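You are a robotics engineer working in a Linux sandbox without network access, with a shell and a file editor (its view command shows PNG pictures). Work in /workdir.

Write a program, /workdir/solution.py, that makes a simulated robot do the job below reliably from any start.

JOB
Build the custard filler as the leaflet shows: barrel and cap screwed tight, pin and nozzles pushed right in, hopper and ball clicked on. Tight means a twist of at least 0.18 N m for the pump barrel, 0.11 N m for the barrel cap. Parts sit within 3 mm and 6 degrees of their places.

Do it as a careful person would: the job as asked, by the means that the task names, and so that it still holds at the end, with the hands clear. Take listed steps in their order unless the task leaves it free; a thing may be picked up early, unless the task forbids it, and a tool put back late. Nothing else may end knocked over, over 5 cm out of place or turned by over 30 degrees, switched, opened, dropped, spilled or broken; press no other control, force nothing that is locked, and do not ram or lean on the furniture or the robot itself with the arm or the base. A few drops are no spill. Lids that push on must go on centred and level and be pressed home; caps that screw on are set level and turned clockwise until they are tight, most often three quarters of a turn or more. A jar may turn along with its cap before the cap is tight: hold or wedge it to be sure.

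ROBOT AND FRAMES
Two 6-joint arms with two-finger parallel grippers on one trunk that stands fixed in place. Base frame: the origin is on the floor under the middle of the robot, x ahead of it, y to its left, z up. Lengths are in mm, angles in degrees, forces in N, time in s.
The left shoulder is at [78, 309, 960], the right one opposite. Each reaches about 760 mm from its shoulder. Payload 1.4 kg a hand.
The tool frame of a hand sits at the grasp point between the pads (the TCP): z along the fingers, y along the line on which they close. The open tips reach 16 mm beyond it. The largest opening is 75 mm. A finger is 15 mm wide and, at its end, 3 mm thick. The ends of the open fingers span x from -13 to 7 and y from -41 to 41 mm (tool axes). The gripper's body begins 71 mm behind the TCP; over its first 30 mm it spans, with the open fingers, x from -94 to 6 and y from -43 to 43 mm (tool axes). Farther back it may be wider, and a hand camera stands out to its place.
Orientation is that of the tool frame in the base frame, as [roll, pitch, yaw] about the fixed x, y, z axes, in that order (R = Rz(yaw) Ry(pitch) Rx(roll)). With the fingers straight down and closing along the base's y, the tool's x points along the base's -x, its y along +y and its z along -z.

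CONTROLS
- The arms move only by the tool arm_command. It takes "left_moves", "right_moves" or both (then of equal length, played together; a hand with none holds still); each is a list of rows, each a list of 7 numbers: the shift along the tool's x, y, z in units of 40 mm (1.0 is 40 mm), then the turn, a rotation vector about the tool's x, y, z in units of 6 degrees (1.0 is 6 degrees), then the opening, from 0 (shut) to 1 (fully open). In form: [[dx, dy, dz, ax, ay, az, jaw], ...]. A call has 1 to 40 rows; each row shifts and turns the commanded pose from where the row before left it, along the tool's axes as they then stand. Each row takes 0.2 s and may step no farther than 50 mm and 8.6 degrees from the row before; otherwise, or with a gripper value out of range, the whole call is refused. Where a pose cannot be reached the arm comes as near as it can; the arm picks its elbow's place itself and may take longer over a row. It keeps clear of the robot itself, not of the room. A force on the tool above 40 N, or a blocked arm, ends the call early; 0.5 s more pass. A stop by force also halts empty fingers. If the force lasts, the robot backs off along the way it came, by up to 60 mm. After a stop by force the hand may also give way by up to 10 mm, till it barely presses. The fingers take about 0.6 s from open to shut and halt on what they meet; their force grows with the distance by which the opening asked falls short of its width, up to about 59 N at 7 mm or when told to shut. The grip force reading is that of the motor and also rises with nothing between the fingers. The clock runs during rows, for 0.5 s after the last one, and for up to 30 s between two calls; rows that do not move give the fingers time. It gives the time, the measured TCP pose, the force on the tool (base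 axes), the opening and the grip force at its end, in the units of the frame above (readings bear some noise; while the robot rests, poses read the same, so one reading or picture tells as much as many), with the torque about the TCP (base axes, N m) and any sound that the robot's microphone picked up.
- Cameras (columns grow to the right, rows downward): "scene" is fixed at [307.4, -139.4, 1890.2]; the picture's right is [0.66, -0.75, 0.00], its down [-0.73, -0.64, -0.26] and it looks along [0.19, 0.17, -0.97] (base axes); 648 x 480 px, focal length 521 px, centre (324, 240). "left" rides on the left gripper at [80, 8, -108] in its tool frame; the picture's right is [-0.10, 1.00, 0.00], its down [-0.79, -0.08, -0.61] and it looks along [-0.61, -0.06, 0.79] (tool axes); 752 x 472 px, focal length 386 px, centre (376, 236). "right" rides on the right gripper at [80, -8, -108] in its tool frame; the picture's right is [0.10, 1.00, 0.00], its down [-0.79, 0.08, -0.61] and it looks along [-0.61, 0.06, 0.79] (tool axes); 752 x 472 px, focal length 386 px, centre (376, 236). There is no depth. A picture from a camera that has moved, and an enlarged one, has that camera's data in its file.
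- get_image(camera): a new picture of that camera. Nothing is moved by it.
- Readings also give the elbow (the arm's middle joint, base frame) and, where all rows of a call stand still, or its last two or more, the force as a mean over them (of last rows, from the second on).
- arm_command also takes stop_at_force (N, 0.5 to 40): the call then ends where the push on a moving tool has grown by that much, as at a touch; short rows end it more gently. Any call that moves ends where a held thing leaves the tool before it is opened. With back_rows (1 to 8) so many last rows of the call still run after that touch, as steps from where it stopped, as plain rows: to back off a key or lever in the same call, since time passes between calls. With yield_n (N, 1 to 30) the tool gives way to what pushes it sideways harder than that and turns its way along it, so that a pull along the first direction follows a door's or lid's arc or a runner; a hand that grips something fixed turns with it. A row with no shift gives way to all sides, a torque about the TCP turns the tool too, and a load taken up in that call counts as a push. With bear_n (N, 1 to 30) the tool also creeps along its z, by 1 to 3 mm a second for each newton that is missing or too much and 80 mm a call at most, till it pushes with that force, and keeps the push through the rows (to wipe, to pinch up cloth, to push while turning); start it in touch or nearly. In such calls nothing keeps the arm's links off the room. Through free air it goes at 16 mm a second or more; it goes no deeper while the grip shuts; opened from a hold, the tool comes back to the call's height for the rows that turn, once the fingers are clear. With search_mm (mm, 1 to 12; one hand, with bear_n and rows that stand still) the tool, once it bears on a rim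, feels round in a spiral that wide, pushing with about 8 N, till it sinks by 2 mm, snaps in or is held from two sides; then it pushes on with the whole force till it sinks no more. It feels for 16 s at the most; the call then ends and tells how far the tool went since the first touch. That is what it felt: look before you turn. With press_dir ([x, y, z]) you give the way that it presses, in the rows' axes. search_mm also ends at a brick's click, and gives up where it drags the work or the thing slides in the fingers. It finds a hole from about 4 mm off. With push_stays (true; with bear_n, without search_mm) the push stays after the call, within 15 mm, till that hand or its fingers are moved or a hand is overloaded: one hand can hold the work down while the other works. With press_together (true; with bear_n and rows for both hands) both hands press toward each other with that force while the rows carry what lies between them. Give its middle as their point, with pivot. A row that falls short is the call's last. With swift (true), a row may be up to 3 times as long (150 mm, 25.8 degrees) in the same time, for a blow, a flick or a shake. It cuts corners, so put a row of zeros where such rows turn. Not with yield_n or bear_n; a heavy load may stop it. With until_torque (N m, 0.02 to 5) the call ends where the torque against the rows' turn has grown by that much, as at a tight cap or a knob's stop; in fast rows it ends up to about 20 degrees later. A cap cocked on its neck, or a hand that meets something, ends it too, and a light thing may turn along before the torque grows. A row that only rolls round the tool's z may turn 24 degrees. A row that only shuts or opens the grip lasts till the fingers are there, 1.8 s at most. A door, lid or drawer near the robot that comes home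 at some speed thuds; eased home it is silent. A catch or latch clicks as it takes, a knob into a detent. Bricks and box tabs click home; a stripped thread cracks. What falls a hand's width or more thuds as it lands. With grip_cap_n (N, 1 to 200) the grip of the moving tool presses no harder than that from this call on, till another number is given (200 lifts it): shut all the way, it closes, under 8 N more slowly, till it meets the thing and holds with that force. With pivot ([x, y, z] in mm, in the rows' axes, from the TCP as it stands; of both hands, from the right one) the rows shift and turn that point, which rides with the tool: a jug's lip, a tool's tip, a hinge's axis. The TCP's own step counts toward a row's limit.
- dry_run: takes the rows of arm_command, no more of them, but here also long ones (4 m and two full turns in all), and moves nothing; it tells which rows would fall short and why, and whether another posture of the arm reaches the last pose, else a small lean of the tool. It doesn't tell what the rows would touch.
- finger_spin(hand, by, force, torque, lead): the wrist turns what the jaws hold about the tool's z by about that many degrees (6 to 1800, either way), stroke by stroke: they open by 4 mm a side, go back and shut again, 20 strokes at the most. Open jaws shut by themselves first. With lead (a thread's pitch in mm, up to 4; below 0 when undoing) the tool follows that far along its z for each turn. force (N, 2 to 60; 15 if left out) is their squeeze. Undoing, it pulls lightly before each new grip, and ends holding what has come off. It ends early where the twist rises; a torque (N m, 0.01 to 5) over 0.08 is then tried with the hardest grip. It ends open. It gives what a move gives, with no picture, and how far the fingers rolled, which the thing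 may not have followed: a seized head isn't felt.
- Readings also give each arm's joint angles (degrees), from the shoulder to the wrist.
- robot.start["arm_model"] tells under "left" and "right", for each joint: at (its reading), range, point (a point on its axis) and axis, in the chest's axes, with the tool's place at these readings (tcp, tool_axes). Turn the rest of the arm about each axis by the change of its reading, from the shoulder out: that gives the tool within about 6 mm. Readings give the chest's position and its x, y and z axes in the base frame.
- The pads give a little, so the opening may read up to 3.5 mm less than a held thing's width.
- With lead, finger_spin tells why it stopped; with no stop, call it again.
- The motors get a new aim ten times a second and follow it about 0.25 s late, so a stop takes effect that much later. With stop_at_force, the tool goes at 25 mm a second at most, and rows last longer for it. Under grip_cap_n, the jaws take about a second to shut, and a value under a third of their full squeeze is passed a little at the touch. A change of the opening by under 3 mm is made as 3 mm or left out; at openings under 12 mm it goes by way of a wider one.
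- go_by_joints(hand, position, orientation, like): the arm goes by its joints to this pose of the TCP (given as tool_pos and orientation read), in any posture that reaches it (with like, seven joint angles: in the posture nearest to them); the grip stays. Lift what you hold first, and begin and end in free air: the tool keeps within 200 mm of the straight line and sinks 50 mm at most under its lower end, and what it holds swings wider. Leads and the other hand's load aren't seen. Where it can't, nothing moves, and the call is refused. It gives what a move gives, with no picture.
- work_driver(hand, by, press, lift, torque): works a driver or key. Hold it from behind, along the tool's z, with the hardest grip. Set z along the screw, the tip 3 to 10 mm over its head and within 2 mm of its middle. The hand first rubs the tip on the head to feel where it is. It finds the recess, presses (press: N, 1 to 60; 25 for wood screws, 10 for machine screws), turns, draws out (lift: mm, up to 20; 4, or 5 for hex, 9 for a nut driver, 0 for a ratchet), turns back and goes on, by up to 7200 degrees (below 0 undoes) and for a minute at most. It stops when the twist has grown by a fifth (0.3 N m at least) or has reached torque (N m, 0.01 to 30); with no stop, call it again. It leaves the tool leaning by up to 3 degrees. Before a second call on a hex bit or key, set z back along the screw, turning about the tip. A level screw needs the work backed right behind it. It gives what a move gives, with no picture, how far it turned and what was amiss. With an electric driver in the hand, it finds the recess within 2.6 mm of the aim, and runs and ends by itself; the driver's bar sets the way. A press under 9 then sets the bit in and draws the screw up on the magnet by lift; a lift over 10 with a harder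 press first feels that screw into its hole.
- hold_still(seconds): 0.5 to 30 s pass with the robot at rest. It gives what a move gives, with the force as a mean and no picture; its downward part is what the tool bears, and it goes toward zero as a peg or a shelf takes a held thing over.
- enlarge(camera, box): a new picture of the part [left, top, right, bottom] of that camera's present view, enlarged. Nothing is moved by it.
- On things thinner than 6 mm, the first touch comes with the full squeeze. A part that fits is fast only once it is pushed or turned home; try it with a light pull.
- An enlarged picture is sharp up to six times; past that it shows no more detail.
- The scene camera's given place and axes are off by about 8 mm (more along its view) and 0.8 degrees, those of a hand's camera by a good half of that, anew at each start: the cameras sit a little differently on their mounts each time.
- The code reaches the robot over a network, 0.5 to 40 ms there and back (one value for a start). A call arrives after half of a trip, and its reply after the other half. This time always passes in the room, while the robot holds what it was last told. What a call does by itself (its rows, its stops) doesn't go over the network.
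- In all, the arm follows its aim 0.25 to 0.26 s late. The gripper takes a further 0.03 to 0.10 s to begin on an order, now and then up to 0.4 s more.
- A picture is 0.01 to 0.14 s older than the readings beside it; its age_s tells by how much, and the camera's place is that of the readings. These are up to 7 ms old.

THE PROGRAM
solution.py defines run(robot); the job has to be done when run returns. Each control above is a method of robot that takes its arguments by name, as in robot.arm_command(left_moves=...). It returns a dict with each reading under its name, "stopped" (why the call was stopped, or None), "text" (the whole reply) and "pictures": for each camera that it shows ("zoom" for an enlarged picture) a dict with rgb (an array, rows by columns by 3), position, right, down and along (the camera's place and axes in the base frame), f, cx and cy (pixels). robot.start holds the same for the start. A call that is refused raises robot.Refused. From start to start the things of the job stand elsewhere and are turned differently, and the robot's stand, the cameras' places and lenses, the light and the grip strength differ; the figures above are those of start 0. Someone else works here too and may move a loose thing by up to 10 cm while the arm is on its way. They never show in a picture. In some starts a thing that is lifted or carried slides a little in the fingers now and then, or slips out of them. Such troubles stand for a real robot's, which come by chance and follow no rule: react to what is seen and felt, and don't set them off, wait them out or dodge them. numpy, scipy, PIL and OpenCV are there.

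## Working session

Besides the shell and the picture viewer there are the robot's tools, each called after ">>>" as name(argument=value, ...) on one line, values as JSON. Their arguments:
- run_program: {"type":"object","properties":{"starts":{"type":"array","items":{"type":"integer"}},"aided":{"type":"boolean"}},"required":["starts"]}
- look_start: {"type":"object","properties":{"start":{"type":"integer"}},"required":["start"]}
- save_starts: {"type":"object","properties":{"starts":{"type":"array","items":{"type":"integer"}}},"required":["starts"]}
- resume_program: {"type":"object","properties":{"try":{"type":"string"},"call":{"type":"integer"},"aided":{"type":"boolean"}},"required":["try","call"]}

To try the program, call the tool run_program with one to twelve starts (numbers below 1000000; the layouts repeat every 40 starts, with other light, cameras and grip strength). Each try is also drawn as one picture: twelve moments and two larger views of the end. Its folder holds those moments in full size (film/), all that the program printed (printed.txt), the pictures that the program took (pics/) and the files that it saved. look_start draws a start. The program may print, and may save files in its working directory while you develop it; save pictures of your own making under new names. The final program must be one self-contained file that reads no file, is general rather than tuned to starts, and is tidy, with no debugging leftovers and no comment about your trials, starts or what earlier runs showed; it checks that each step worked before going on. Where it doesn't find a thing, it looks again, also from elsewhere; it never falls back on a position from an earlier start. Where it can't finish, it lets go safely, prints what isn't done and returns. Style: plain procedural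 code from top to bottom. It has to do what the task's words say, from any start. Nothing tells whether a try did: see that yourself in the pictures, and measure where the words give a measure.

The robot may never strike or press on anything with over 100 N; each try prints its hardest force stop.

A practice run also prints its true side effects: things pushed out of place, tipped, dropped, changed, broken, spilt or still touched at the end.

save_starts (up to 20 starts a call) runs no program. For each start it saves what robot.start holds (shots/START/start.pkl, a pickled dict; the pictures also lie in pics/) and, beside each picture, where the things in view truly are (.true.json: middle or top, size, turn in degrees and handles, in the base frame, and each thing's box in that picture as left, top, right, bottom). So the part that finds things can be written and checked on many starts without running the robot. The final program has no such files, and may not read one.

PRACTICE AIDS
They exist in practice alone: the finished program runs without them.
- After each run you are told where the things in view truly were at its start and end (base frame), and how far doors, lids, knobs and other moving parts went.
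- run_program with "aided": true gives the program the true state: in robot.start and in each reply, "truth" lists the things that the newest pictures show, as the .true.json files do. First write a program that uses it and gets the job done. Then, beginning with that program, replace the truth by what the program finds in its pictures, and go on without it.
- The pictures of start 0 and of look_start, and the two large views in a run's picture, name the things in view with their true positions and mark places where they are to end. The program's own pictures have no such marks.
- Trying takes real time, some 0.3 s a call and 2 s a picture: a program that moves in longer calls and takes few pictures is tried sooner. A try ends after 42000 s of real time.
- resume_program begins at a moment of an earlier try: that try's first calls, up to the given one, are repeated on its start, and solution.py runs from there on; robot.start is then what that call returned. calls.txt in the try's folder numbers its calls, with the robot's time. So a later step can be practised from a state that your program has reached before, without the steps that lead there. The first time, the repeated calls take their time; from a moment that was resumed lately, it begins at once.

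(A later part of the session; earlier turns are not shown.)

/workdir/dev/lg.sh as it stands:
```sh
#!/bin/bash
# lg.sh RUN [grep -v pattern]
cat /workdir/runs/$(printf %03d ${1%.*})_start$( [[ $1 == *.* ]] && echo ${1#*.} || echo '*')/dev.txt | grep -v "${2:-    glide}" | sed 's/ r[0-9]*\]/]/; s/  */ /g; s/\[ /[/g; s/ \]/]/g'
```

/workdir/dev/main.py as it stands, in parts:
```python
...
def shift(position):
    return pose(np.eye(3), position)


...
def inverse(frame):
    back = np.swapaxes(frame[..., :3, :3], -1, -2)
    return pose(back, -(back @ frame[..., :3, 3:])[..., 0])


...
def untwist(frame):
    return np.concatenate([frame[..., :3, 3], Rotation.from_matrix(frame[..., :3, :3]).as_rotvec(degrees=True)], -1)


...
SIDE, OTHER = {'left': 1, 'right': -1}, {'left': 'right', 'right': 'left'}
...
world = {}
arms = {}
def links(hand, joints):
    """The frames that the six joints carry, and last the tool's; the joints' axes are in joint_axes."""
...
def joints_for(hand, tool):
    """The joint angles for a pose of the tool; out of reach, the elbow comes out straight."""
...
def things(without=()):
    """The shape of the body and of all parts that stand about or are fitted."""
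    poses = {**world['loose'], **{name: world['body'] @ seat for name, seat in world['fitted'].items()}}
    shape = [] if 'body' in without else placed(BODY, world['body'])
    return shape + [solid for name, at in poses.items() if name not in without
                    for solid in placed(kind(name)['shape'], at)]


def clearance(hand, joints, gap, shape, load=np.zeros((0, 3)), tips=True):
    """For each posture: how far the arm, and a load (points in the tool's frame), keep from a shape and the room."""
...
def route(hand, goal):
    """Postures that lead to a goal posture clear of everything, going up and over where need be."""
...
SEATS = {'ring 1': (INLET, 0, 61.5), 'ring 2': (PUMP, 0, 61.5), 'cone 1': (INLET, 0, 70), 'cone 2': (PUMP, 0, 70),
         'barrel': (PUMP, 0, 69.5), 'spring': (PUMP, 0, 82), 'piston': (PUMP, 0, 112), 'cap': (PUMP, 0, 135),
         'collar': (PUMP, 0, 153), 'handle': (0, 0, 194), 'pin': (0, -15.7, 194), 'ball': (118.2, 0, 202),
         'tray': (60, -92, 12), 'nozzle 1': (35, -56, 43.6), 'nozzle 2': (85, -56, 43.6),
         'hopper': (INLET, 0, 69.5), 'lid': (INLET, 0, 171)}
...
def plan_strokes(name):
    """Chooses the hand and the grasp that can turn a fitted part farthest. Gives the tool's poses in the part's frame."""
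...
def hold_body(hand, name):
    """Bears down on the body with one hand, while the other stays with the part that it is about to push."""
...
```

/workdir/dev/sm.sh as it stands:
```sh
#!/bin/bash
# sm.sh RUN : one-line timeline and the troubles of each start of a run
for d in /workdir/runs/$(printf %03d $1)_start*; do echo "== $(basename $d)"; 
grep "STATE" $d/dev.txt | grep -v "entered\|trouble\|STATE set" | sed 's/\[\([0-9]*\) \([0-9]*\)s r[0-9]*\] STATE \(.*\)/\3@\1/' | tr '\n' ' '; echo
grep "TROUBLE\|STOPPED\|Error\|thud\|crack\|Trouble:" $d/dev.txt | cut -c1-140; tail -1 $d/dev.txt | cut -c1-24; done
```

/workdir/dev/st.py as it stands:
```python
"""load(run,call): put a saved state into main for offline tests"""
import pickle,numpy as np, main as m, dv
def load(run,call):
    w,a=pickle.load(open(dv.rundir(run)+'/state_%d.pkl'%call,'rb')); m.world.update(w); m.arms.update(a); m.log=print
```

>>> run_program(starts=[2,3,5,17], aided=true)

```text
start 2: the program ran to its end; ended at 1303 s after 961 calls; force stops 0; side effects: none; picture: runs/058_start2/film.png
truly, at the start (base frame, mm): filler body middle [512.0, 38.0, 855.0], turned -92.0 degrees; valve cone middle [435.0, 288.0, 764.0], turned -92.0 degrees; seal ring middle [441.0, 448.0, 763.0], turned -92.0 degrees; valve cone middle [433.0, 228.0, 764.0], turned -92.0 degrees; seal ring middle [438.0, 363.0, 763.0], turned -92.0 degrees; return spring middle [555.0, -156.0, 767.0], turned -92.0 degrees; piston middle [524.0, 255.0, 788.0], turned -92.0 degrees; dose collar middle [553.0, -226.0, 759.0], turned -92.0 degrees; pump handle middle [634.0, -339.0, 776.0], turned -92.0 degrees; pivot pin middle [453.0, -308.0, 772.0], turned -92.0 degrees; drip catcher middle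 [639.0, -189.0, 761.0], turned -92.0 degrees; filling nozzle middle [455.0, -163.0, 772.0], turned -92.0 degrees; filling nozzle middle [453.0, -233.0, 772.0], turned -92.0 degrees; hopper top middle [635.0, 272.0, 767.0], turned -92.0 degrees; pump barrel middle [530.0, 435.0, 789.0], turned -92.0 degrees; barrel cap middle [527.0, 345.0, 761.0], turned -92.0 degrees
truly, at the end (base frame, mm): filler body middle [487.0, 66.0, 855.0], turned -109.0 degrees; valve cone middle [508.0, -13.0, 834.0], turned -61.0 degrees; seal ring middle [556.0, 130.0, 818.0], turned -148.0 degrees; valve cone middle [556.0, 129.0, 834.0], turned -115.0 degrees; seal ring middle [508.0, -13.0, 818.0], turned -77.0 degrees; return spring middle [507.0, -11.0, 849.0], turned -95.0 degrees; piston middle [508.0, -13.0, 900.0], turned -123.0 degrees; dose collar middle [508.0, -13.0, 912.0], turned -130.0 degrees; pump handle middle [514.0, -2.0, 953.0], turned -106.0 degrees; pivot pin middle [493.0, 67.0, 944.0], turned -108.0 degrees; drip catcher middle [639.0, -189.0, 761.0], turned -92.0 degrees; filling nozzle middle [455.0, -162.0, 772.0], turned -92.0 degrees; filling nozzle middle [453.0, -232.0, 772.0], turned -92.0 degrees; hopper top middle [635.0, 272.0, 767.0], turned -92.0 degrees; pump barrel middle [508.0, -12.0, 859.0], turned -129.0 degrees; barrel cap middle [508.0, -12.0, 896.0], turned -43.0 degrees
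ady(); save('ready'); build()
                                ~~~~~^^
  File "/workdir/dev/main.py", line 1787, in build
    raise Trouble(trouble)
main.Trouble: there is no free way for the left arm

start 3: the program ran to its end; ended at 1085 s after 786 calls; force stops 0; side effects: none; picture: runs/058_start3/film.png
truly, at the start (base frame, mm): filler body middle [507.0, 38.0, 855.0], turned -91.0 degrees; valve cone middle [429.0, 287.0, 764.0], turned -91.0 degrees; seal ring middle [433.0, 447.0, 763.0], turned -91.0 degrees; valve cone middle [427.0, 227.0, 764.0], turned -91.0 degrees; seal ring middle [430.0, 362.0, 763.0], turned -91.0 degrees; return spring middle [552.0, -156.0, 767.0], turned -91.0 degrees; piston middle [518.0, 255.0, 788.0], turned -91.0 degrees; dose collar middle [551.0, -226.0, 759.0], turned -91.0 degrees; pump handle middle [633.0, -339.0, 776.0], turned -91.0 degrees; pivot pin middle [451.0, -309.0, 772.0], turned -91.0 degrees; drip catcher middle [637.0, -188.0, 761.0], turned -91.0 degrees; filling nozzle middle [452.0, -164.0, 772.0], turned -91.0 degrees; filling nozzle middle [450.0, -234.0, 772.0], turned -91.0 degrees; hopper top middle [628.0, 272.0, 767.0], turned -91.0 degrees; pump barrel middle [522.0, 435.0, 789.0], turned -91.0 degrees; barrel cap middle [520.0, 345.0, 761.0], turned -91.0 degrees
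truly, at the end (base frame, mm): filler body middle [494.0, 50.0, 855.0], turned -99.0 degrees; seal ring middle [527.0, -24.0, 818.0], turned -156.0 degrees; valve cone middle [553.0, 123.0, 834.0], turned -111.0 degrees; seal ring middle [552.0, 125.0, 818.0], turned -146.0 degrees; piston middle [527.0, -24.0, 900.0], turned -105.0 degrees; dose collar middle [527.0, -25.0, 912.0], turned -127.0 degrees; pump handle middle [530.0, -12.0, 953.0], turned -98.0 degrees; pivot pin middle [499.0, 51.0, 946.0], turned -99.0 degrees; drip catcher middle [637.0, -188.0, 761.0], turned -91.0 degrees; filling nozzle middle [452.0, -163.0, 772.0], turned -91.0 degrees; filling nozzle middle [450.0, -233.0, 772.0], turned -91.0 degrees; hopper top middle [628.0, 272.0, 767.0], turned -91.0 degrees; pump barrel middle [528.0, -24.0, 859.0], turned -119.0 degrees; barrel cap middle [528.0, -24.0, 896.0], turned -115.0 degrees; ball grip middle [549.0, -301.0, 767.0], turned -91.0 degrees; custard hopper middle [632.0, 422.0, 806.0], turned -91.0 degrees
ady(); save('ready'); build()
                                ~~~~~^^
  File "/workdir/dev/main.py", line 1787, in build
    raise Trouble(trouble)
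main.Trouble: there is no free way for the left arm

start 5: the program ran to its end; ended at 1381 s after 1027 calls; force stops 0; side effects: none; picture: runs/058_start5/film.png
truly, at the start (base frame, mm): filler body middle [513.0, 43.0, 855.0], turned -92.0 degrees; valve cone middle [435.0, 293.0, 764.0], turned -92.0 degrees; seal ring middle [439.0, 453.0, 763.0], turned -92.0 degrees; valve cone middle [433.0, 233.0, 764.0], turned -92.0 degrees; seal ring middle [437.0, 368.0, 763.0], turned -92.0 degrees; return spring middle [558.0, -151.0, 767.0], turned -92.0 degrees; piston middle [524.0, 260.0, 788.0], turned -92.0 degrees; dose collar middle [556.0, -221.0, 759.0], turned -92.0 degrees; pump handle middle [638.0, -334.0, 776.0], turned -92.0 degrees; pivot pin middle [457.0, -303.0, 772.0], turned -92.0 degrees; drip catcher middle [642.0, -183.0, 761.0], turned -92.0 degrees; filling nozzle middle [458.0, -158.0, 772.0], turned -92.0 degrees; filling nozzle middle [456.0, -228.0, 772.0], turned -92.0 degrees; hopper top middle [635.0, 277.0, 767.0], turned -92.0 degrees; pump barrel middle [529.0, 440.0, 789.0], turned -92.0 degrees; barrel cap middle [526.0, 350.0, 761.0], turned -92.0 degrees
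truly, at the end (base frame, mm): filler body middle [494.0, 63.0, 855.0], turned -104.0 degrees; valve cone middle [522.0, -13.0, 834.0], turned -152.0 degrees; seal ring middle [522.0, -13.0, 818.0], turned -165.0 degrees; valve cone middle [558.0, 132.0, 834.0], turned -115.0 degrees; seal ring middle [556.0, 132.0, 818.0], turned -104.0 degrees; return spring middle [523.0, -13.0, 849.0], turned -91.0 degrees; piston middle [522.0, -13.0, 900.0], turned -115.0 degrees; dose collar middle [522.0, -13.0, 912.0], turned -123.0 degrees; pump handle middle [525.0, -3.0, 953.0], turned -102.0 degrees; pivot pin middle [499.0, 64.0, 945.0], turned -104.0 degrees; drip catcher middle [642.0, -183.0, 761.0], turned -92.0 degrees; filling nozzle middle [458.0, -158.0, 772.0], turned -92.0 degrees; filling nozzle middle [456.0, -228.0, 772.0], turned -92.0 degrees; hopper top middle [635.0, 277.0, 767.0], turned -92.0 degrees; pump barrel middle [521.0, -13.0, 859.0], turned -124.0 degrees; barrel cap middle [521.0, -13.0, 896.0], turned -119.0 degrees
ady(); save('ready'); build()
                                ~~~~~^^
  File "/workdir/dev/main.py", line 1787, in build
    raise Trouble(trouble)
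main.Trouble: there is no free way for the left arm

start 17: the program ran to its end; ended at 30 s after 13 calls; force stops 0; side effects: none; picture: runs/058_start17/film.png
truly, at the start (base frame, mm): filler body middle [376.0, -328.0, 855.0], turned -135.0 degrees; valve cone middle [490.0, -92.0, 764.0], turned -135.0 degrees; seal ring middle [603.0, 21.0, 763.0], turned -135.0 degrees; valve cone middle [448.0, -135.0, 764.0], turned -135.0 degrees; seal ring middle [543.0, -39.0, 763.0], turned -135.0 degrees; return spring middle [275.0, -499.0, 767.0], turned -135.0 degrees; piston middle [532.0, -177.0, 788.0], turned -135.0 degrees; dose collar middle [226.0, -549.0, 759.0], turned -135.0 degrees; pump handle middle [208.0, -687.0, 776.0], turned -135.0 degrees; pivot pin middle [97.0, -541.0, 772.0], turned -135.0 degrees; drip catcher middle [315.0, -581.0, 761.0], turned -135.0 degrees; filling nozzle middle [197.0, -436.0, 772.0], turned -135.0 degrees; filling nozzle middle [148.0, -486.0, 772.0], turned -135.0 degrees; hopper top middle [625.0, -240.0, 767.0], turned -135.0 degrees; pump barrel middle [659.0, -49.0, 789.0], turned -135.0 degrees; barrel cap middle [596.0, -113.0, 761.0], turned -135.0 degrees
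truly, at the end (base frame, mm): filler body middle [376.0, -328.0, 855.0], turned -135.0 degrees; valve cone middle [490.0, -92.0, 764.0], turned -135.0 degrees; seal ring middle [603.0, 21.0, 763.0], turned -135.0 degrees; valve cone middle [448.0, -135.0, 764.0], turned -135.0 degrees; seal ring middle [543.0, -39.0, 763.0], turned -135.0 degrees; return spring middle [275.0, -499.0, 767.0], turned -135.0 degrees; piston middle [532.0, -177.0, 788.0], turned -135.0 degrees; dose collar middle [226.0, -549.0, 759.0], turned -135.0 degrees; pump handle middle [208.0, -687.0, 776.0], turned -135.0 degrees; pivot pin middle [97.0, -541.0, 772.0], turned -135.0 degrees; drip catcher middle [315.0, -581.0, 761.0], turned -135.0 degrees; filling nozzle middle [197.0, -436.0, 772.0], turned -135.0 degrees; filling nozzle middle [148.0, -486.0, 772.0], turned -135.0 degrees; hopper top middle [625.0, -240.0, 767.0], turned -135.0 degrees; pump barrel middle [659.0, -49.0, 789.0], turned -135.0 degrees; barrel cap middle [596.0, -113.0, 761.0], turned -135.0 degrees
 ~~~~~~~~~^^^^^^^^^^^^^^^^^
  File "/workdir/dev/main.py", line 893, in calibrate
    raise Trouble('the %s camera does not find the body' % hand)
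main.Trouble: the left camera does not find the body
```

```bash
cd /workdir/dev; ./sm.sh 58
```

```text
== 058_start17

main.Trouble: the left camera does not find the body

== 058_start2
ready@75 ring 1@114 ring 2@155 cone 1@196 cone 2@234 barrel@391 spring@435 piston@493 cap@748 collar@793 handle@850 
[583 783s r1516] TROUBLE the cap cannot be taken up
[935 1227s r2803] TROUBLE there is no free way for the left arm
[939 1239s r2870] TROUBLE there is no free way for the left arm
[943 1250s r2937] TROUBLE there is no free way for the left arm
[947 1261s r2993] TROUBLE there is no free way for the left arm
[951 1273s r3036] TROUBLE there is no free way for the left arm
[955 1284s r3079] TROUBLE there is no free way for the left arm
main.Trouble: there is no free way for the left arm
main.Trouble: there is no free way for the left arm

== 058_start3
ready@75 ring 1@114 ring 2@172 cone 1@208 cone 2@246 barrel@399 spring@436 piston@480 cap@611 collar@657 handle@715 
[760 1008s r2102] TROUBLE there is no free way for the left arm
[764 1020s r2174] TROUBLE there is no free way for the left arm
[768 1031s r2219] TROUBLE there is no free way for the left arm
[772 1043s r2265] TROUBLE there is no free way for the left arm
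[776 1054s r2328] TROUBLE there is no free way for the left arm
[780 1066s r2400] TROUBLE there is no free way for the left arm
main.Trouble: there is no free way for the left arm
main.Trouble: there is no free way for the left arm

== 058_start5
ready@75 ring 1@346 ring 2@389 cone 1@425 cone 2@469 barrel@624 spring@671 piston@716 cap@857 collar@896 handle@956 
[159 237s r362] TROUBLE the ring 1 does not sit right
[1001 1304s r3043] TROUBLE there is no free way for the left arm
[1005 1315s r3087] TROUBLE there is no free way for the left arm
[1009 1327s r3131] TROUBLE there is no free way for the left arm
[1013 1339s r3175] TROUBLE there is no free way for the left arm
[1017 1350s r3219] TROUBLE there is no free way for the left arm
[1021 1361s r3285] TROUBLE there is no free way for the left arm
main.Trouble: there is no free way for the left arm
main.Trouble: there is no free way for the left arm
```

```bash
cd /workdir/dev; ./lg.sh 58.3 "    glide\|trim\|  fit\|search" | awk -F'[][ ]' '$2>=715 && $2<=764' | cut -c1-150; echo; ./lg.sh 58.17 "    glide\|trim" | head -12 | cut -c1-150
```

```text
[715 958s] look handle 
[715 958s] SEATED handle 0.72 [1.2 1.2 -1.2 1.3 -0.3 -0.] verr [1.7 -0.3 0.2]
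[715 958s] TRUTH body [494.0, 50.0, 855.0] -99.0 0 [('pump handle', [58, 1, 201], 1, 0)]
[715 958s] STATE handle
[715 958s] grasp pin right tilt 34 1.15 0.73
[726 972s] pick miss [-0.6 2. -0.2 -0.6 -0. -0.2]
[727 973s] gap 16.3 for 17.5 [-0.3 1.3 -0.2 -0.4 -0. -0.4]
[734 982s] look pin [4.8 -107.1 25. 0.6 0.6 0.3] verr [-0.1 0.7 0.2]
[740 988s] look pin [1.6 -50.2 3.3 -0.5 -0.1 -0.1] verr [-0.3 1.3 0.2]
[745 992s] look pin [2.5 -53.6 0.1 -1.1 -0.2 0.3] verr [0. 0.8 -0.2]
[750 996s] look pin [1.7 -54.1 -1. -0.6 -0.4 0.3] verr [0.1 1.5 -0.2]
[755 1000s] look pin [2.4 -54.3 -1.2 -0.6 -0.5 0.3] verr [-0.2 1.2 -0.4]
[756 1003s] dip 0 [0.6 -35.9 0.2 -0.4 -0.1 0.1]
[759 1004s] look pin [0.5 -36.5 0.1 0.1 -0. -0.2] verr [-0.2 1.1 0.2]
[759 1004s] STATE entered pin
[760 1008s] TROUBLE there is no free way for the left arm
[760 1008s] STATE trouble
[763 1019s] STATE entered pin
[764 1020s] TROUBLE there is no free way for the left arm
[764 1020s] STATE trouble

[4 2s] find_body () 0.65 [409.9 -368.1 738.4 -0. -0. -134.8]
[9 18s] fit body [9] q 0.62 d [-4.1 -3.1 26.8 0. -1.5 1.2]
[9 18s] fit body [9] q 0.62 d [-0.3 -0.1 -0.1 -0. -0. -0.]
[13 30s] Traceback (most recent call last):
 File "/workdir/dev/wrap.py", line 68, in guarded
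 try: f()
 ~^^
 File "solution.py", line 9, in job
 get_ready(); save('ready'); build()
 ~~~~~~~~~^^
 File "/workdir/dev/main.py", line 997, in get_ready
 pictures = {hand: calibrate(hand, views, at) for hand in SIDE}
```

View /workdir/runs/058_start3/film.png

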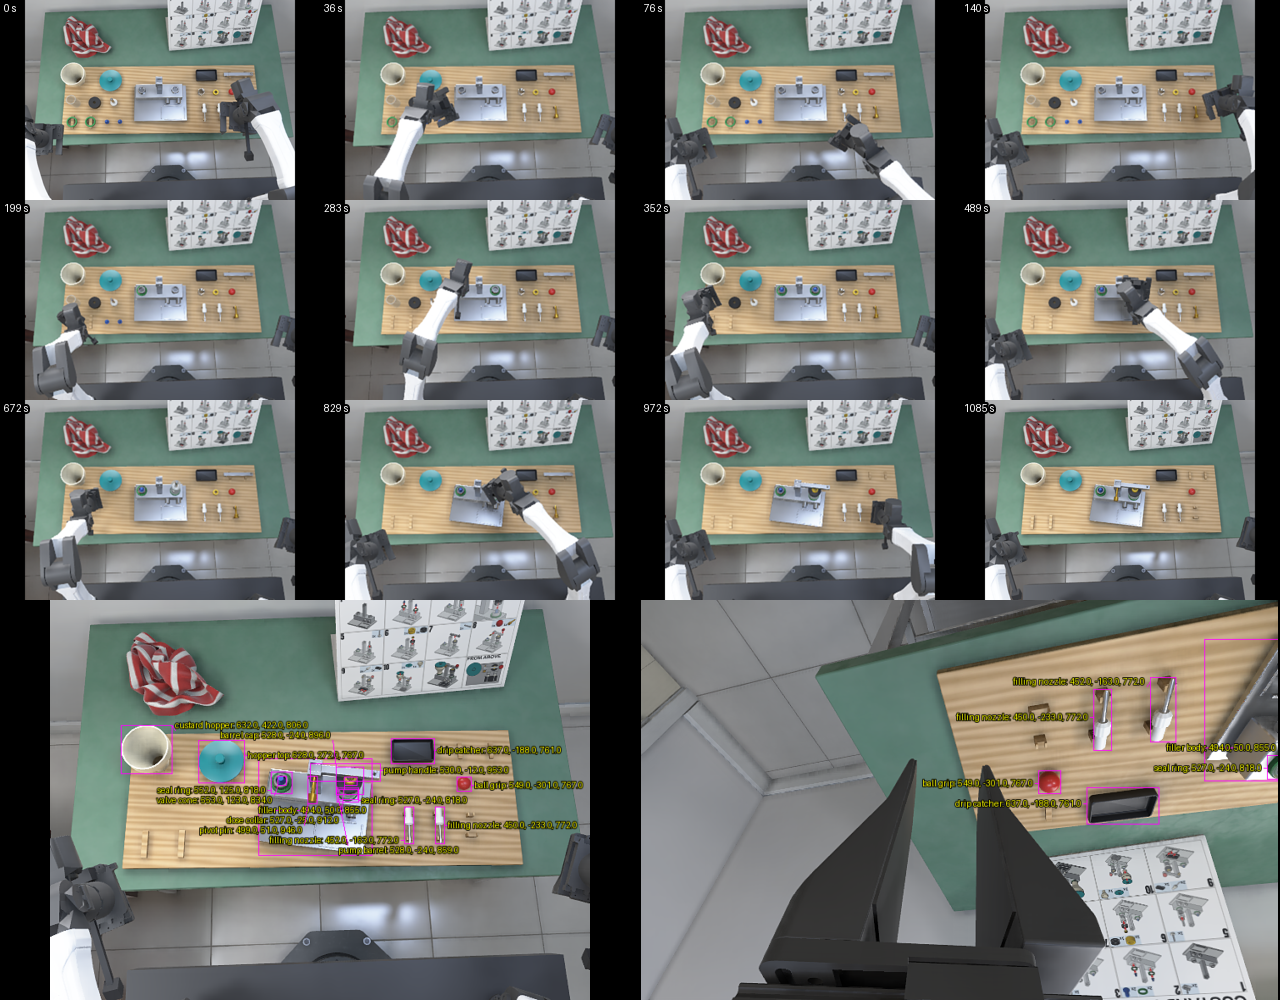

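```bash
cd /workdir/dev; for s in 2 3 5; do echo start $s; ./lg.sh 58.$s "    glide\|trim\|  fit\|search" | grep "stroke\|TRUTH.*\(barrel\|cone\|piston\|collar\)\|SEATED \(barrel\|cap\)" | sed 's/TRUTH body \(.*\) [0-9] \[(.*/BODY \1/; s/SEATED \([a-z]*\) [0-9.]* \[[^ ]* [^ ]* \([^ ]*\) .*/z \2/; s/stroke \([0-9.]*\) \([0-9]*\) twist \([-0-9.]*\) .*/S\1x\2:\3/; s/^\[[0-9]* [0-9]*s\] //' | tr '\n' ';'; echo; done
cat > t_route.py <<'E'
import st, numpy as np, main as m
from main import *
np.set_printoptions(suppress=True,linewidth=200)
class Stop(Exception): pass
m.open_jaw=lambda h,g:arms[h].update(gap=g)
def tr(hand,goal):
    arm=arms[hand]; a=arm['joints']+arm['offsets']; b=joints_for(hand,goal)
    print(untwist(inverse(world['body'])@goal).round(),b.round(),arms[OTHER[hand]]['joints'].round(),clearance(hand,[a,b],0,things()))
    for k in (0,40,90): print(clearance(hand,np.linspace(a,joints_for(hand,shift(k*Z)@goal),10),0,things()).round(),(links(hand,np.linspace(a,joints_for(hand,shift(k*Z)@goal),10))[-1][:,2,3]-world['board'][2,3]).round())
    try: print('route',np.round(route(hand,b)))
    except Trouble as t: print(t)
    raise Stop
m.travel=tr
for r,c in (('58.3',759),('58.5',1000),('55.1',1209)):
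    st.load(r,c)
    try: hold_body('left','pin')
    except Stop: pass
E
python3 t_route.py
```

```text
start 2
BODY [512.0, 38.0, 855.0] -92.0;BODY [512.0, 38.0, 855.0] -92.0;z 4.7;z 6.;S13.5x17:0.10;z 5.4;S13.5x17:0.13;z 4.6;S13.5x17:-0.02;z 3.7;S13.5x17:0.04;z 3.;S13.5x17:0.11;z 2.;S13.5x17:0.05;z 1.3;S13.5x17:0.03;z 0.7;S13.5x17:0.25;z -0.7;S23.4x4:0.40;z -0.5;S23.4x4:0.36;z -0.6;BODY [512.0, 38.0, 855.0] -92.0;BODY [512.0, 38.0, 855.0] -92.0;z 6.4;z 6.6;S8.25x18:0.23;z 5.7;S8.25x18:1.19;z 4.8;S8.25x18:0.37;z 4.;S8.25x18:1.29;z 3.5;S8.25x18:1.12;z 2.6;S8.25x18:1.28;z 1.3;S8.25x18:1.20;z 1.;S8.25x18:1.34;z 0.9;S14.3x4:0.36;z 0.;S14.3x4:0.51;z -0.1;BODY [487.0, 66.0, 855.0] -109.0;BODY [487.0, 66.0, 855.0] -109.0;
start 3
BODY [507.0, 38.0, 855.0] -91.0;BODY [507.0, 38.0, 855.0] -91.0;z 6.3;z 6.2;S13.5x18:0.07;z 5.1;S13.5x18:0.04;z 4.4;S13.5x18:0.10;z 3.8;S13.5x18:0.06;z 2.8;S13.5x18:0.06;z 1.9;S13.5x18:0.09;z 1.1;S13.5x18:0.05;z 0.4;S23.4x4:0.19;z -1.;S23.4x4:0.28;z -1.;S23.4x4:0.45;z -0.6;S23.4x4:0.39;z -1.;BODY [507.0, 38.0, 855.0] -91.0;BODY [507.0, 38.0, 855.0] -91.0;z 6.1;z 6.1;S8.25x19:1.08;z 5.;S8.25x19:0.27;z 4.6;S8.25x19:1.26;z 4.;S8.25x19:1.15;z 3.;S8.25x19:1.12;z 2.;S8.25x19:1.17;z 1.2;S8.25x19:1.26;z 0.4;S14.3x4:0.27;z 0.1;S14.3x4:0.30;z 0.1;BODY [494.0, 50.0, 855.0] -99.0;BODY [494.0, 50.0, 855.0] -99.0;
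start 5
BODY [513.0, 43.0, 855.0] -92.0;BODY [513.0, 43.0, 855.0] -92.0;z 6.;z 6.3;S13.5x17:0.10;z 5.7;S13.5x17:0.06;z 4.9;S13.5x17:0.12;z 4.;S13.5x17:0.03;z 3.2;S13.5x17:0.08;z 2.3;S13.5x17:0.10;z 1.4;S13.5x17:0.08;z 0.9;S13.5x17:0.13;z -0.2;S23.4x4:0.39;z -0.;S23.4x4:0.41;z -0.;BODY [513.0, 43.0, 855.0] -92.0;BODY [513.0, 43.0, 855.0] -92.0;z 6.;z 6.;S8.25x18:1.18;z 5.3;S8.25x18:1.22;z 4.4;S8.25x18:0.41;z 3.8;S8.25x18:1.30;z 2.8;S8.25x18:0.30;z 2.1;S8.25x18:1.04;z 1.7;S8.25x18:1.18;z 0.6;S8.25x18:1.10;z 0.1;S14.3x4:0.42;z -0.1;S14.3x4:0.33;z -2.4;BODY [494.0, 63.0, 855.0] -104.0;BODY [494.0, 63.0, 855.0] -104.0;
[ -76. -110.   57. -177.   31.    0.] [17. 45. 84. 52. 89. 76.] [39. 26. 91. 14. 98. 52.] [36.   21.63]
[36. 36. 36. 36. 36. 36. 36. 29. 11. 22.] [282. 268. 251. 231. 209. 184. 156. 126.  94.  60.]
[ 36.  36.  36.  36.  36.  36.  36.  32. -16. -11.] [282. 271. 258. 243. 224. 204. 181. 156. 129. 100.]
[ 36.  36.  36.  36.  36.  36.  36.  28.  -8. -20.] [282. 276. 268. 257. 245. 230. 213. 194. 173. 150.]
there is no free way for the left arm
[ -77. -110.   57. -177.   31.    0.] [15. 45. 81. 54. 91. 71.] [39. 29. 87. 18. 97. 61.] [36.   20.95]
[36. 36. 36. 36. 36. 36. 36. 23.  8. 21.] [286. 273. 256. 236. 214. 188. 161. 130.  97.  63.]
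[ 36.  36.  36.  36.  36.  36.  36.  26. -17. -10.] [286. 276. 263. 248. 229. 209. 186. 160. 132. 103.]
[ 36.  36.  36.  36.  36.  36.  36.  33.  -5. -20.] [286. 281. 273. 263. 250. 235. 218. 198. 177. 153.]
there is no free way for the left arm
[ -77. -110.   57. -177.   31.    0.] [19. 43. 85. 52. 90. 86.] [33. 28. 89. 16. 88. 50.] [36.   16.16]
[36. 36. 36. 36. 36. 36. 36. 36. 16. 16.] [283. 269. 251. 231. 208. 183. 155. 126.  94.  60.]
[ 36.  36.  36.  36.  36.  36.  36.  36. -13. -11.] [283. 272. 258. 242. 224. 203. 181. 156. 129. 100.]
[ 36.  36.  36.  36.  36.  36.  36.  23. -13. -21.] [283. 277. 268. 257. 245. 230. 213. 194. 173. 150.]
route [[-20.  -9. 100.  80.  90.  -0.]
 [-20.   6.  86.  80.  90.  -0.]
 [ 19.  43.  85.  52.  90.  86.]]
```

```bash
cd /workdir/dev; grep "stroke" ../runs/058_start3/dev.txt | sed -n 13,16p | cut -c1-150; cat > t1.py <<'E'
import pickle,numpy as np,st
from main import *
np.set_printoptions(suppress=True,linewidth=200)
L=pickle.load(open('../runs/058_start3/log.pkl','rb'))
import re
n=[int(l[1:].split()[0]) for l in open('../runs/058_start3/dev.txt') if 'stroke' in l][12]
for k,c,kw,r in L:
    if n-3<=k<=n+3: print(k,c,len(kw.get('right_moves',[])),r.get('time'),r['right_joint angles'],r['right_force'],r['right_ft_torque'],r['right_finger_gap'])
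import glob
s=[int(l[1:].split()[0]) for l in open('../runs/058_start3/dev.txt') if 'STATE set cap' in l][0]
st.load('58.3',s); hand,holds=plan_strokes('cap'); J=joints_for(hand,world['body']@shift(SEATS['cap'])@holds); print(hand,np.c_[J,clearance(hand,J,66,things(['cap']),tips=False)].round(1)); print(n)
print([l for l in L if l[0]==n][0][3]['text'][:600])
E
python3 t1.py
```

```text
[541 740s r1405] stroke 8.25 19 twist 0.27 [ 6.4 -4.4  4.3  0.2  1.3 -1. ] [-3.3 -4.8  0.4] [ 0.24 -0.15  0.23]
[550 755s r1462] stroke 8.25 19 twist 1.26 [ 4.1 -2.5  4.4 -0.4  1.  -1.5] [-5.7 -8.2  0.9] [ 0.88 -1.06  1.21]
[559 770s r1515] stroke 8.25 19 twist 1.15 [ 5.4 -1.5  4.5 -0.2  1.3 -1.2] [-4.9 -6.3 -0.2] [ 0.65 -1.08  1.1 ]
[568 785s r1566] stroke 8.25 19 twist 1.12 [ 4.6 -1.6  2.9 -0.3  0.9 -1.3] [-6.  -7.5  0.3] [ 0.68 -1.02  1.06]Traceback (most recent call last):
  File "/workdir/dev/t1.py", line 8, in <module>
    if n-3<=k<=n+3: print(k,c,len(kw.get('right_moves',[])),r.get('time'),r['right_joint angles'],r['right_force'],r['right_ft_torque'],r['right_finger_gap'])
                                                                          ~^^^^^^^^^^^^^^^^^^^^^^
KeyError: 'right_joint angles'
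```

```bash
cd /workdir/dev; sed -i "s/if n-3<=k<=n+3: print/if n-2<=k<=n+3 and c=='arm_command': print/" t1.py; python3 t1.py
```

```text
539 arm_command 3 732.3 [21.7, 51.7, 0.0, 52.6, 51.1, 50.3, -61.5] [4.4, 0.6, 0.1] [-0.05, -0.01, 0.0] 71.1
540 arm_command 3 734.6 [21.7, 51.7, 0.0, 52.6, 51.0, 50.4, -61.5] [4.1, 0.1, -0.4] [0.05, 0.09, 0.05] 55.2
541 arm_command 19 739.5 [38.8, 46.8, 0.0, 61.6, 42.7, 128.7, 45.0] [-3.3, -4.8, 0.4] [0.24, -0.15, 0.23] 54.5
542 arm_command 1 740.2 [38.7, 46.8, 0.0, 61.7, 42.7, 128.7, 44.9] [-2.9, -1.9, 0.1] [0.06, -0.31, 0.23] 54.5
543 arm_command 1 741.1 [38.6, 46.5, 0.0, 61.7, 44.7, 129.1, 45.0] [-4.3, -4.7, 0.6] [0.54, -0.4, 0.38] 70.8
544 arm_command 20 745.7 [21.2, 51.1, 0.0, 51.6, 51.4, 49.7, -61.6] [-2.4, -0.2, -0.5] [0.01, 0.0, -0.01] 71.3
right [[ 19.   58.   41.5  60.2  48.2 -60.9  14.3]
 [ 19.5  52.   53.2  49.4  50.7 -53.   14.4]
 [ 20.1  47.8  61.5  40.8  53.8 -45.7  14.6]
 [ 20.8  44.5  67.9  33.7  57.4 -38.8  14.7]
 [ 21.6  41.9  72.9  28.   61.4 -32.4  14.9]
 [ 22.5  39.8  76.9  23.3  65.7 -26.4  15. ]
 [ 23.5  38.2  80.1  19.6  70.3 -20.7  15.2]
 [ 24.6  37.   82.4  16.8  75.2 -15.3  15.4]
 [ 25.8  36.2  84.   14.9  80.2 -10.   15.5]
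 [ 26.9  35.7  85.   13.7  85.3  -5.   15.7]
 [ 28.2  35.6  85.3  13.4  90.5   0.1  15.8]
 [ 29.4  35.7  85.   13.8  95.7   5.1  16. ]
 [ 30.6  36.3  83.9  14.9 100.8  10.2  12.6]
 [ 31.7  37.1  82.3  16.9 105.8  15.4  10. ]
 [ 32.8  38.4  79.9  19.8 110.6  20.9   7.8]
 [ 33.8  40.   76.7  23.5 115.2  26.6   6.2]
 [ 34.7  42.2  72.6  28.3 119.5  32.7   5.8]
 [ 35.5  44.8  67.4  34.2 123.5  39.2   6.3]
 [ 36.2  48.2  60.9  41.3 127.   46.1   5.6]]
541
time: 739.5
left_tool_pos: [253.5, 367.1, 1028.9]
left_orientation: [-177.4, 5.4, -157.9]
left_force: [-0.1, 0.3, -0.7]
left_ft_torque: [-0.02, -0.01, 0.02]
left_finger_gap: 66.0
left_grasp_force: 0.0
left_joint angles: [-21.3, -8.9, 0.0, 100.9, 82.6, 87.4, 0.7]
left_elbow: [40.1, 292.1, 1220.9]
right_tool_pos: [534.0, -21.0, 909.4]
right_orientation: [-176.1, 46.8, 165.2]
right_force: [-3.3, -4.8, 0.4]
right_ft_torque: [0.24, -0.15, 0.23]
right_finger_gap: 54.5
right_grasp_force: 5.3
right_joint angles: [38.8, 46.8, 0.0, 61.6, 42.7, 128.7, 45.0]
right_elbow: [226.1, -167.0, 1140.9]
right join
```

```bash
cd /workdir/dev; ./lg.sh 58.2 "    glide\|trim\|fit body" | awk -F'[][ ]' '$2>=493 && $2<=600' | cut -c1-120 | head -50; ./lg.sh 58.5 "    glide\|trim\|  fit" | awk -F'[][ ]' '$2>=75 && $2<=346' | grep -v "look ring . *$" | cut -c1-120
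```

```text
[493 668s] look piston [-1.6 -2.4 1.7] 
[493 668s] fit piston [493] q 0.63 d [1.7 3.9 -1.3 -2.1 -0.2 0.1]
[493 668s] SEATED piston 0.63 [0.3 0.6 0.5 -2.1 -0.2 0.1] verr [0.2 1.6 1.]
[493 668s] TRUTH body [512.0, 38.0, 855.0] -92.0 0 [('piston', [70, 0, 148], -11, 0)]
[493 668s] STATE piston
[493 668s] grasp cap left tilt 42 1.1 0.59
[499 680s] fit cap [499] q 0.69 d [-1.3 -0.8 4.1 0.1 0.2 -0.]
[503 684s] fit cap [503] q 0.68 d [0.2 0.1 -0.4 0.1 0.2 0.]
[504 686s] pick miss [-17.4 0.2 7.7 -0.5 -5.1 -1.1]
[505 690s] gap 0.0 for 55.5 [-26.3 0.3 8.4 -0.5 -6.6 -1.2]
[507 693s] grasp cap left tilt 46 1.02 0.83
[513 699s] fit cap [513] q 0.69 d [-2.5 -0.6 0.1 -0.2 -0.4 -0.]
[517 703s] fit cap [517] q 0.72 d [-0.5 -0.2 0.2 0.3 0. 0.]
[518 704s] pick miss [-12.5 8.4 6. -1.9 -4.1 1.]
[519 707s] gap 51.0 for 55.5 [-14.4 9.4 6.4 -1.9 -4.2 1.]
[521 709s] grasp cap left tilt 46 0.99 0.83
[527 716s] fit cap [527] q 0.68 d [1.6 7.1 -0.3 0.1 0.1 0.]
[531 720s] fit cap [531] q 0.70 d [-0.5 1. 0.5 0.2 -0.3 0.]
[532 722s] pick miss [-21.6 21.3 -3.3 -4.7 -4.5 4.6]
[533 726s] gap 0.0 for 55.5 [-17.3 21.4 0.6 -4.6 -4.4 5.]
[535 729s] grasp cap left tilt 46 1.04 0.83
[541 736s] fit cap [541] q 0.71 d [-19.6 -4.2 -0.9 -0.2 -0.3 -0.]
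[541 736s] grasp cap left tilt 46 0.92 0.83
[547 741s] fit cap [547] q 0.72 d [0.1 0.2 0.4 0. 0. 0.]
[551 745s] fit cap [551] q 0.72 d [-0.1 0.2 0.3 0. -0. -0.]
[552 746s] pick miss [-6.1 11.4 -6.3 -2.9 -1.5 2.1]
[553 749s] gap 51.0 for 55.5 [-6. 7. -4.5 -2.1 -1.9 0.7]
[555 751s] grasp cap left tilt 46 0.97 0.83
[561 757s] fit cap [561] q 0.73 d [7.1 0.2 -0.4 -0.1 0.1 -0.]
[565 761s] fit cap [565] q 0.71 d [-0.2 0.9 0.2 0.1 -0. 0.]
[566 762s] pick miss [-7.8 14.8 -5.8 -3. -0.4 2.5]
[567 764s] gap 51.0 for 55.5 [-8.1 11.8 -3.7 -2.3 -1.2 1.3]
[569 767s] grasp cap left tilt 46 0.97 0.83
[575 773s] fit cap [575] q 0.71 d [12.2 4. -0.2 -0.1 0. 0.]
[579 776s] fit cap [579] q 0.72 d [0. -0. 0.2 -0.1 -0.2 -0.]
[580 778s] pick miss [-10. 17.2 -4.2 -3.3 -1.5 3.]
[581 780s] gap 51.0 for 55.5 [-10.1 12.8 -1.7 -2.3 -2.2 1.6]
[583 783s] TROUBLE the cap cannot be taken up
[583 783s] STATE trouble
[586 787s] grasp cap left tilt 46 0.93 0.83
[592 792s] fit cap [592] q 0.71 d [13.9 0.3 -0. 0.1 -0. 0.]
[596 796s] fit cap [596] q 0.68 d [-0.3 0.6 0.2 -0. -0.1 0.]
[597 798s] pick miss [-0.7 1.3 -1. -0.1 0.4 0.9]
[598 800s] gap 54.5 for 55.5 [1.1 1.5 0.9 -0.1 -0.2 0.9]
[75 114s] search ('hopper',) 0.81 [-387.5 68.5 -0.5 0. 0. 0.]
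[75 114s] search ('lid',) 0.79 [-237.3 72.4 -4.2 0. 0. 0.]
[75 114s] search ('tray',) 0.85 [226.4 90.9 -3.9 0. 0. -0.1]
[75 114s] search ('handle',) 0.73 [319.4 93.4 19.1 0. 0. 0.5]
[75 114s] search ('cap',) 0.84 [-307.9 -40.4 -2. 0. 0. 0.]
[75 114s] search ('ball',) 0.78 [342.7 5.9 -3.3 0. 0. 0.]
[75 114s] search ('ring 1',) 0.75 [-320.2 -130.1 6.5 0. 0. 0.]
[75 114s] search ('ring 2',) 0.72 [-409.3 -128.9 4.8 0. 0. 0.]
[75 114s] search ('collar',) 0.80 [266.9 4.9 -1.8 0. 0. 0.]
[75 114s] search ('cone 1',) 0.87 [-187.6 -130.7 -0.2 0. 0. 0.]
[75 114s] search ('cone 2',) 0.82 [-248.1 -130.7 0.1 0. 0. 0.]
[75 114s] search ('pin',) 0.57 [354.8 -104. 20.2 0. 0. -1.2]
[75 114s] search ('nozzle 1',) 0.73 [276.9 -78.1 19.9 0. 0. 1.5]
[75 114s] search ('nozzle 2',) 0.71 [208.4 -79.1 20.1 0. 0. 0.5]
[75 114s] search ('piston',) 0.86 [-217. -41.1 -0.5 0. 0. 0.]
[75 114s] search ('spring',) 0.71 [196. 4.9 -0.5 0. 0. 0.]
[75 114s] search ('barrel',) 0.69 [-399.9 -38.7 -3.4 0. 0. 0.]
[75 114s] STATE ready
[75 114s] grasp ring 1 left tilt 30 1.15 1.08
[87 154s] pick miss [0.2 1. -0.7 -0.1 0.1 -0.]
[88 157s] gap 4.8 for 6 [0.8 1.1 -0.2 -0.1 -0.1 -0.]
[95 164s] look ring 1 [3.1 -46.7 61.6 0.4 0.4 0.2] verr [0.6 0.1 0.3]
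[101 170s] look ring 1 [0.7 0.2 31.8 1.6 7.3 -0.3] verr [0.4 -0.1 0.5]
[104 174s] dip 0 [1.5 -1.8 17.8 0.3 7.5 -0.6]
[105 176s] wipe [-0.7 -0.1 14.8 1.2 7.4 -0.4]
[106 178s] straight [-0.6 -0. 15.4 -0.1 0.1 -0.4]
[109 179s] look ring 1 [-0.9 -0.5 13.7 2. 3.6 -0.3] verr [0.5 0.3 0.4]
[109 179s] STATE entered ring 1
[114 183s] SEATED ring 1 0.79 [0.4 -1.1 13.8 2.2 27.3 -0.3] verr [0.4 -0.5 1.]
[119 188s] SEATED ring 1 0.78 [0.9 0.1 13. 2.4 27. -0.3] verr [0.9 0.7 0.2]
[135 208s] SEATED ring 1 0.5 [1.7 2.5 11.4 -0.4 31.7 0.] verr [1. 3.2 -1.6]
[140 214s] SEATED ring 1 0.77 [1.6 0.4 12.8 -0.6 32.1 0.1] verr [0.9 1.2 -0.1]
[145 218s] SEATED ring 1 0.77 [1.4 -0.5 13.4 -0.3 32.2 0.1] verr [0.7 0.3 0.4]
[157 233s] pick miss [0.4 -0.3 -0.3 0.1 -0. 0.1]
[158 235s] gap 7.1 for 6 [1.5 -1.5 -0.8 0.1 0. 0.5]
[159 237s] TROUBLE the ring 1 does not sit right
[159 237s] STATE trouble
[166 244s] look ring 1 [9. -42.7 63.2 -5.2 -0.3 0.3] verr [0.6 0.2 -0.1]
[172 249s] look ring 1 [1.6 0.2 30.1 -0.1 8. 0.7] verr [0.4 0. 0.7]
[175 254s] dip 0 [1.3 -0.2 16.1 -1.1 8.4 0.6]
[176 255s] wipe [-1. 0.6 17.5 0.3 7.4 -0.3]
[177 257s] straight [-0.2 1.4 18.9 0.9 -0.2 -0.4]
[178 262s] rock [-0.6 0.7 17.9 0.2 0. -0.1]
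[181 263s] look ring 1 [0.1 0.6 18.4 0.2 0.3 -0.2] verr [0.3 -0.6 0.1]
[187 268s] look ring 1 [1. -1.5 26.5 -0.9 8.4 0.1] verr [0.7 -0.6 1.1]
[192 272s] look ring 1 [1. 1.3 32.5 -0. 7.8 -0.1] verr [0.7 0.1 0.2]
[195 277s] dip 0 [1.2 -0.7 16. -1.5 8.1 -0.5]
[196 278s] wipe [-0.8 0.5 17.2 0.3 7.7 -0.5]
[197 280s] straight [-0.2 1.3 19.1 0.9 -0.4 -0.5]
[198 285s] rock [-0.6 0.9 17.9 0.3 0. -0.1]
[201 286s] look ring 1 [-0.1 0.8 18.3 0.6 0.1 -0.3] verr [0.1 -0.4 -0.]
[207 291s] look ring 1 [1.2 1.2 28.8 -0.9 8.1 0.] verr [-0. 0.1 0.4]
[213 300s] dip 1.2 [0.1 -0.5 15.9 -1.9 8.6 -0.]
[214 301s] wipe [-0.6 0.2 17.3 0.2 7.6 -0.6]
[215 304s] straight [-0.1 0.8 18.7 0.9 -0.1 -0.5]
[216 308s] rock [-0.6 0.4 17.8 0.3 0.1 -0.1]
[219 309s] look ring 1 [0.5 0.5 18.2 0.3 0.3 -0.3] verr [0.6 -0.6 0.9]
[225 314s] look ring 1 [0.3 -3.1 27.1 -0.9 8.3 0.] verr [-0.1 -0.2 0.7]
[227 318s] dip -1.2 [1.5 -0.9 15.7 -1.1 8.3 -0.1]
[228 319s] wipe [-0.5 0.1 17.1 0.1 7.6 -0.6]
[229 322s] straight [0.1 0.7 18.9 0.5 -0.2 -0.4]
[230 326s] rock [-0.7 0.3 17.7 0.1 0. -0.1]
[233 327s] look ring 1 [0.3 0.5 18.3 0.2 0.1 -0.2] verr [0.5 -0.7 1.]
[239 332s] look ring 1 [0.6 0.8 29.1 -0.7 8.1 0.2] verr [0.3 -0.3 0.8]
[242 337s] dip 0 [0.9 -0.8 16.2 -1.7 8.2 -0.1]
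[243 338s] wipe [-0.7 0.6 16.9 0.2 8. -0.5]
[244 341s] straight [-0.3 1.2 18.7 0.7 -0.4 -0.4]
[245 345s] rock [-1.2 0.9 17.7 0.3 -0.1 0.]
[248 346s] look ring 1 [0.1 0.5 18.2 0.4 0.2 -0.1] verr [0.3 -0.7 0.9]
[254 351s] look ring 1 [1.9 2.8 30.2 -0.4 7.9 0.1] verr [0.7 -0.4 0.9]
[256 355s] dip 2.4 [1.5 2.3 18.7 -1.3 8.2 0.]
[257 356s] wipe [-0.5 0.5 16.8 0.5 7.3 -0.7]
[258 359s] straight [0.2 1.4 18.7 0.7 0.1 -0.4]
[259 363s] rock [0.1 0.7 17.9 0.3 0.1 -0.2]
[262 364s] look ring 1 [0. 0.7 18.5 -0.1 -1.1 -0.2] verr [0.1 -0.4 0.2]
[268 370s] look ring 1 [1.1 -3. 29.5 -0.6 8.2 0.1] verr [0.7 -0.2 0.2]
[272 376s] dip -2.4 [1. -1.1 16.2 -1.1 8.7 0.2]
[273 377s] wipe [-0.6 0.3 17. 0.1 7.7 -0.5]
[274 380s] straight [0.1 0.9 18.5 0.7 -0.1 -0.6]
[275 384s] rock [-0.4 0.3 17.6 0.1 0. -0.2]
[278 385s] look ring 1 [0.5 0.3 18.3 0.5 -0.2 -0.4] verr [0.6 -0.9 0.]
[284 391s] look ring 1 [2.2 0.3 30.5 -0.7 8.2 0.1] verr [0.9 0.1 0.1]
[286 394s] dip 0 [0.9 -1.3 16.7 -1.8 8.8 0.1]
[287 395s] wipe [-0.5 0.3 17.3 0.2 7.5 -0.6]
[288 398s] straight [0.1 0.7 18.7 0.8 -0.2 -0.3]
[289 402s] rock [-0.5 0.4 18. 0.3 -0. -0.1]
[292 403s] look ring 1 [0.1 0.4 18. 0.8 0.5 -0.3] verr [0.3 -0.8 0.7]
[298 408s] look ring 1 [1.6 2.5 30. -0.7 8. 0.4] verr [0.4 -0.6 0.7]
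[301 413s] dip 3.5 [1.1 3. 19.5 -1.4 8.6 0.4]
[302 415s] wipe [-0.2 1.9 19.1 0.6 7.3 -0.2]
[303 417s] straight [0.7 1.8 19.7 1.1 -0.3 -0.5]
[304 422s] rock [-0.4 0. 17.6 0.2 -0. 0.]
[307 423s] look ring 1 [0.2 0. 19. -0.4 -2.4 -0.1] verr [0.2 -1.1 0.6]
[313 428s] look ring 1 [2.7 -4.3 30.2 -0.5 8.1 0.3] verr [0.3 -0.5 0.9]
[315 431s] dip -3.5 [2.2 -4. 20.2 -0.9 9. 0.4]
[316 433s] wipe [-1.9 -0.3 16.2 0. 7.6 -0.4]
[317 435s] straight [-0.6 -0.3 17.3 0.4 0.9 -0.7]
[320 436s] look ring 1 [-1.2 -0.8 15.1 0.5 5.1 -1.1] verr [0.3 -1. 0.8]
[320 436s] STATE entered ring 1
[325 440s] SEATED ring 1 0.78 [0.1 0.2 12. -6.4 21.5 1.] verr [0.8 0.5 0.3]
[330 446s] SEATED ring 1 0.75 [0.2 0.4 11.8 -6.6 21.4 0.] verr [0.8 0.7 0.2]
[346 466s] SEATED ring 1 0.77 [0. -0.3 0.8 0.5 0.1 0.] verr [0.1 0.5 0.5]
[346 466s] TRUTH body [513.0, 43.0, 855.0] -92.0 0 [('seal ring', [-80, -1, 66], 0, 0)]
[346 466s] STATE ring 1
[346 466s] grasp ring 2 left tilt 46 1.11 1.06
```

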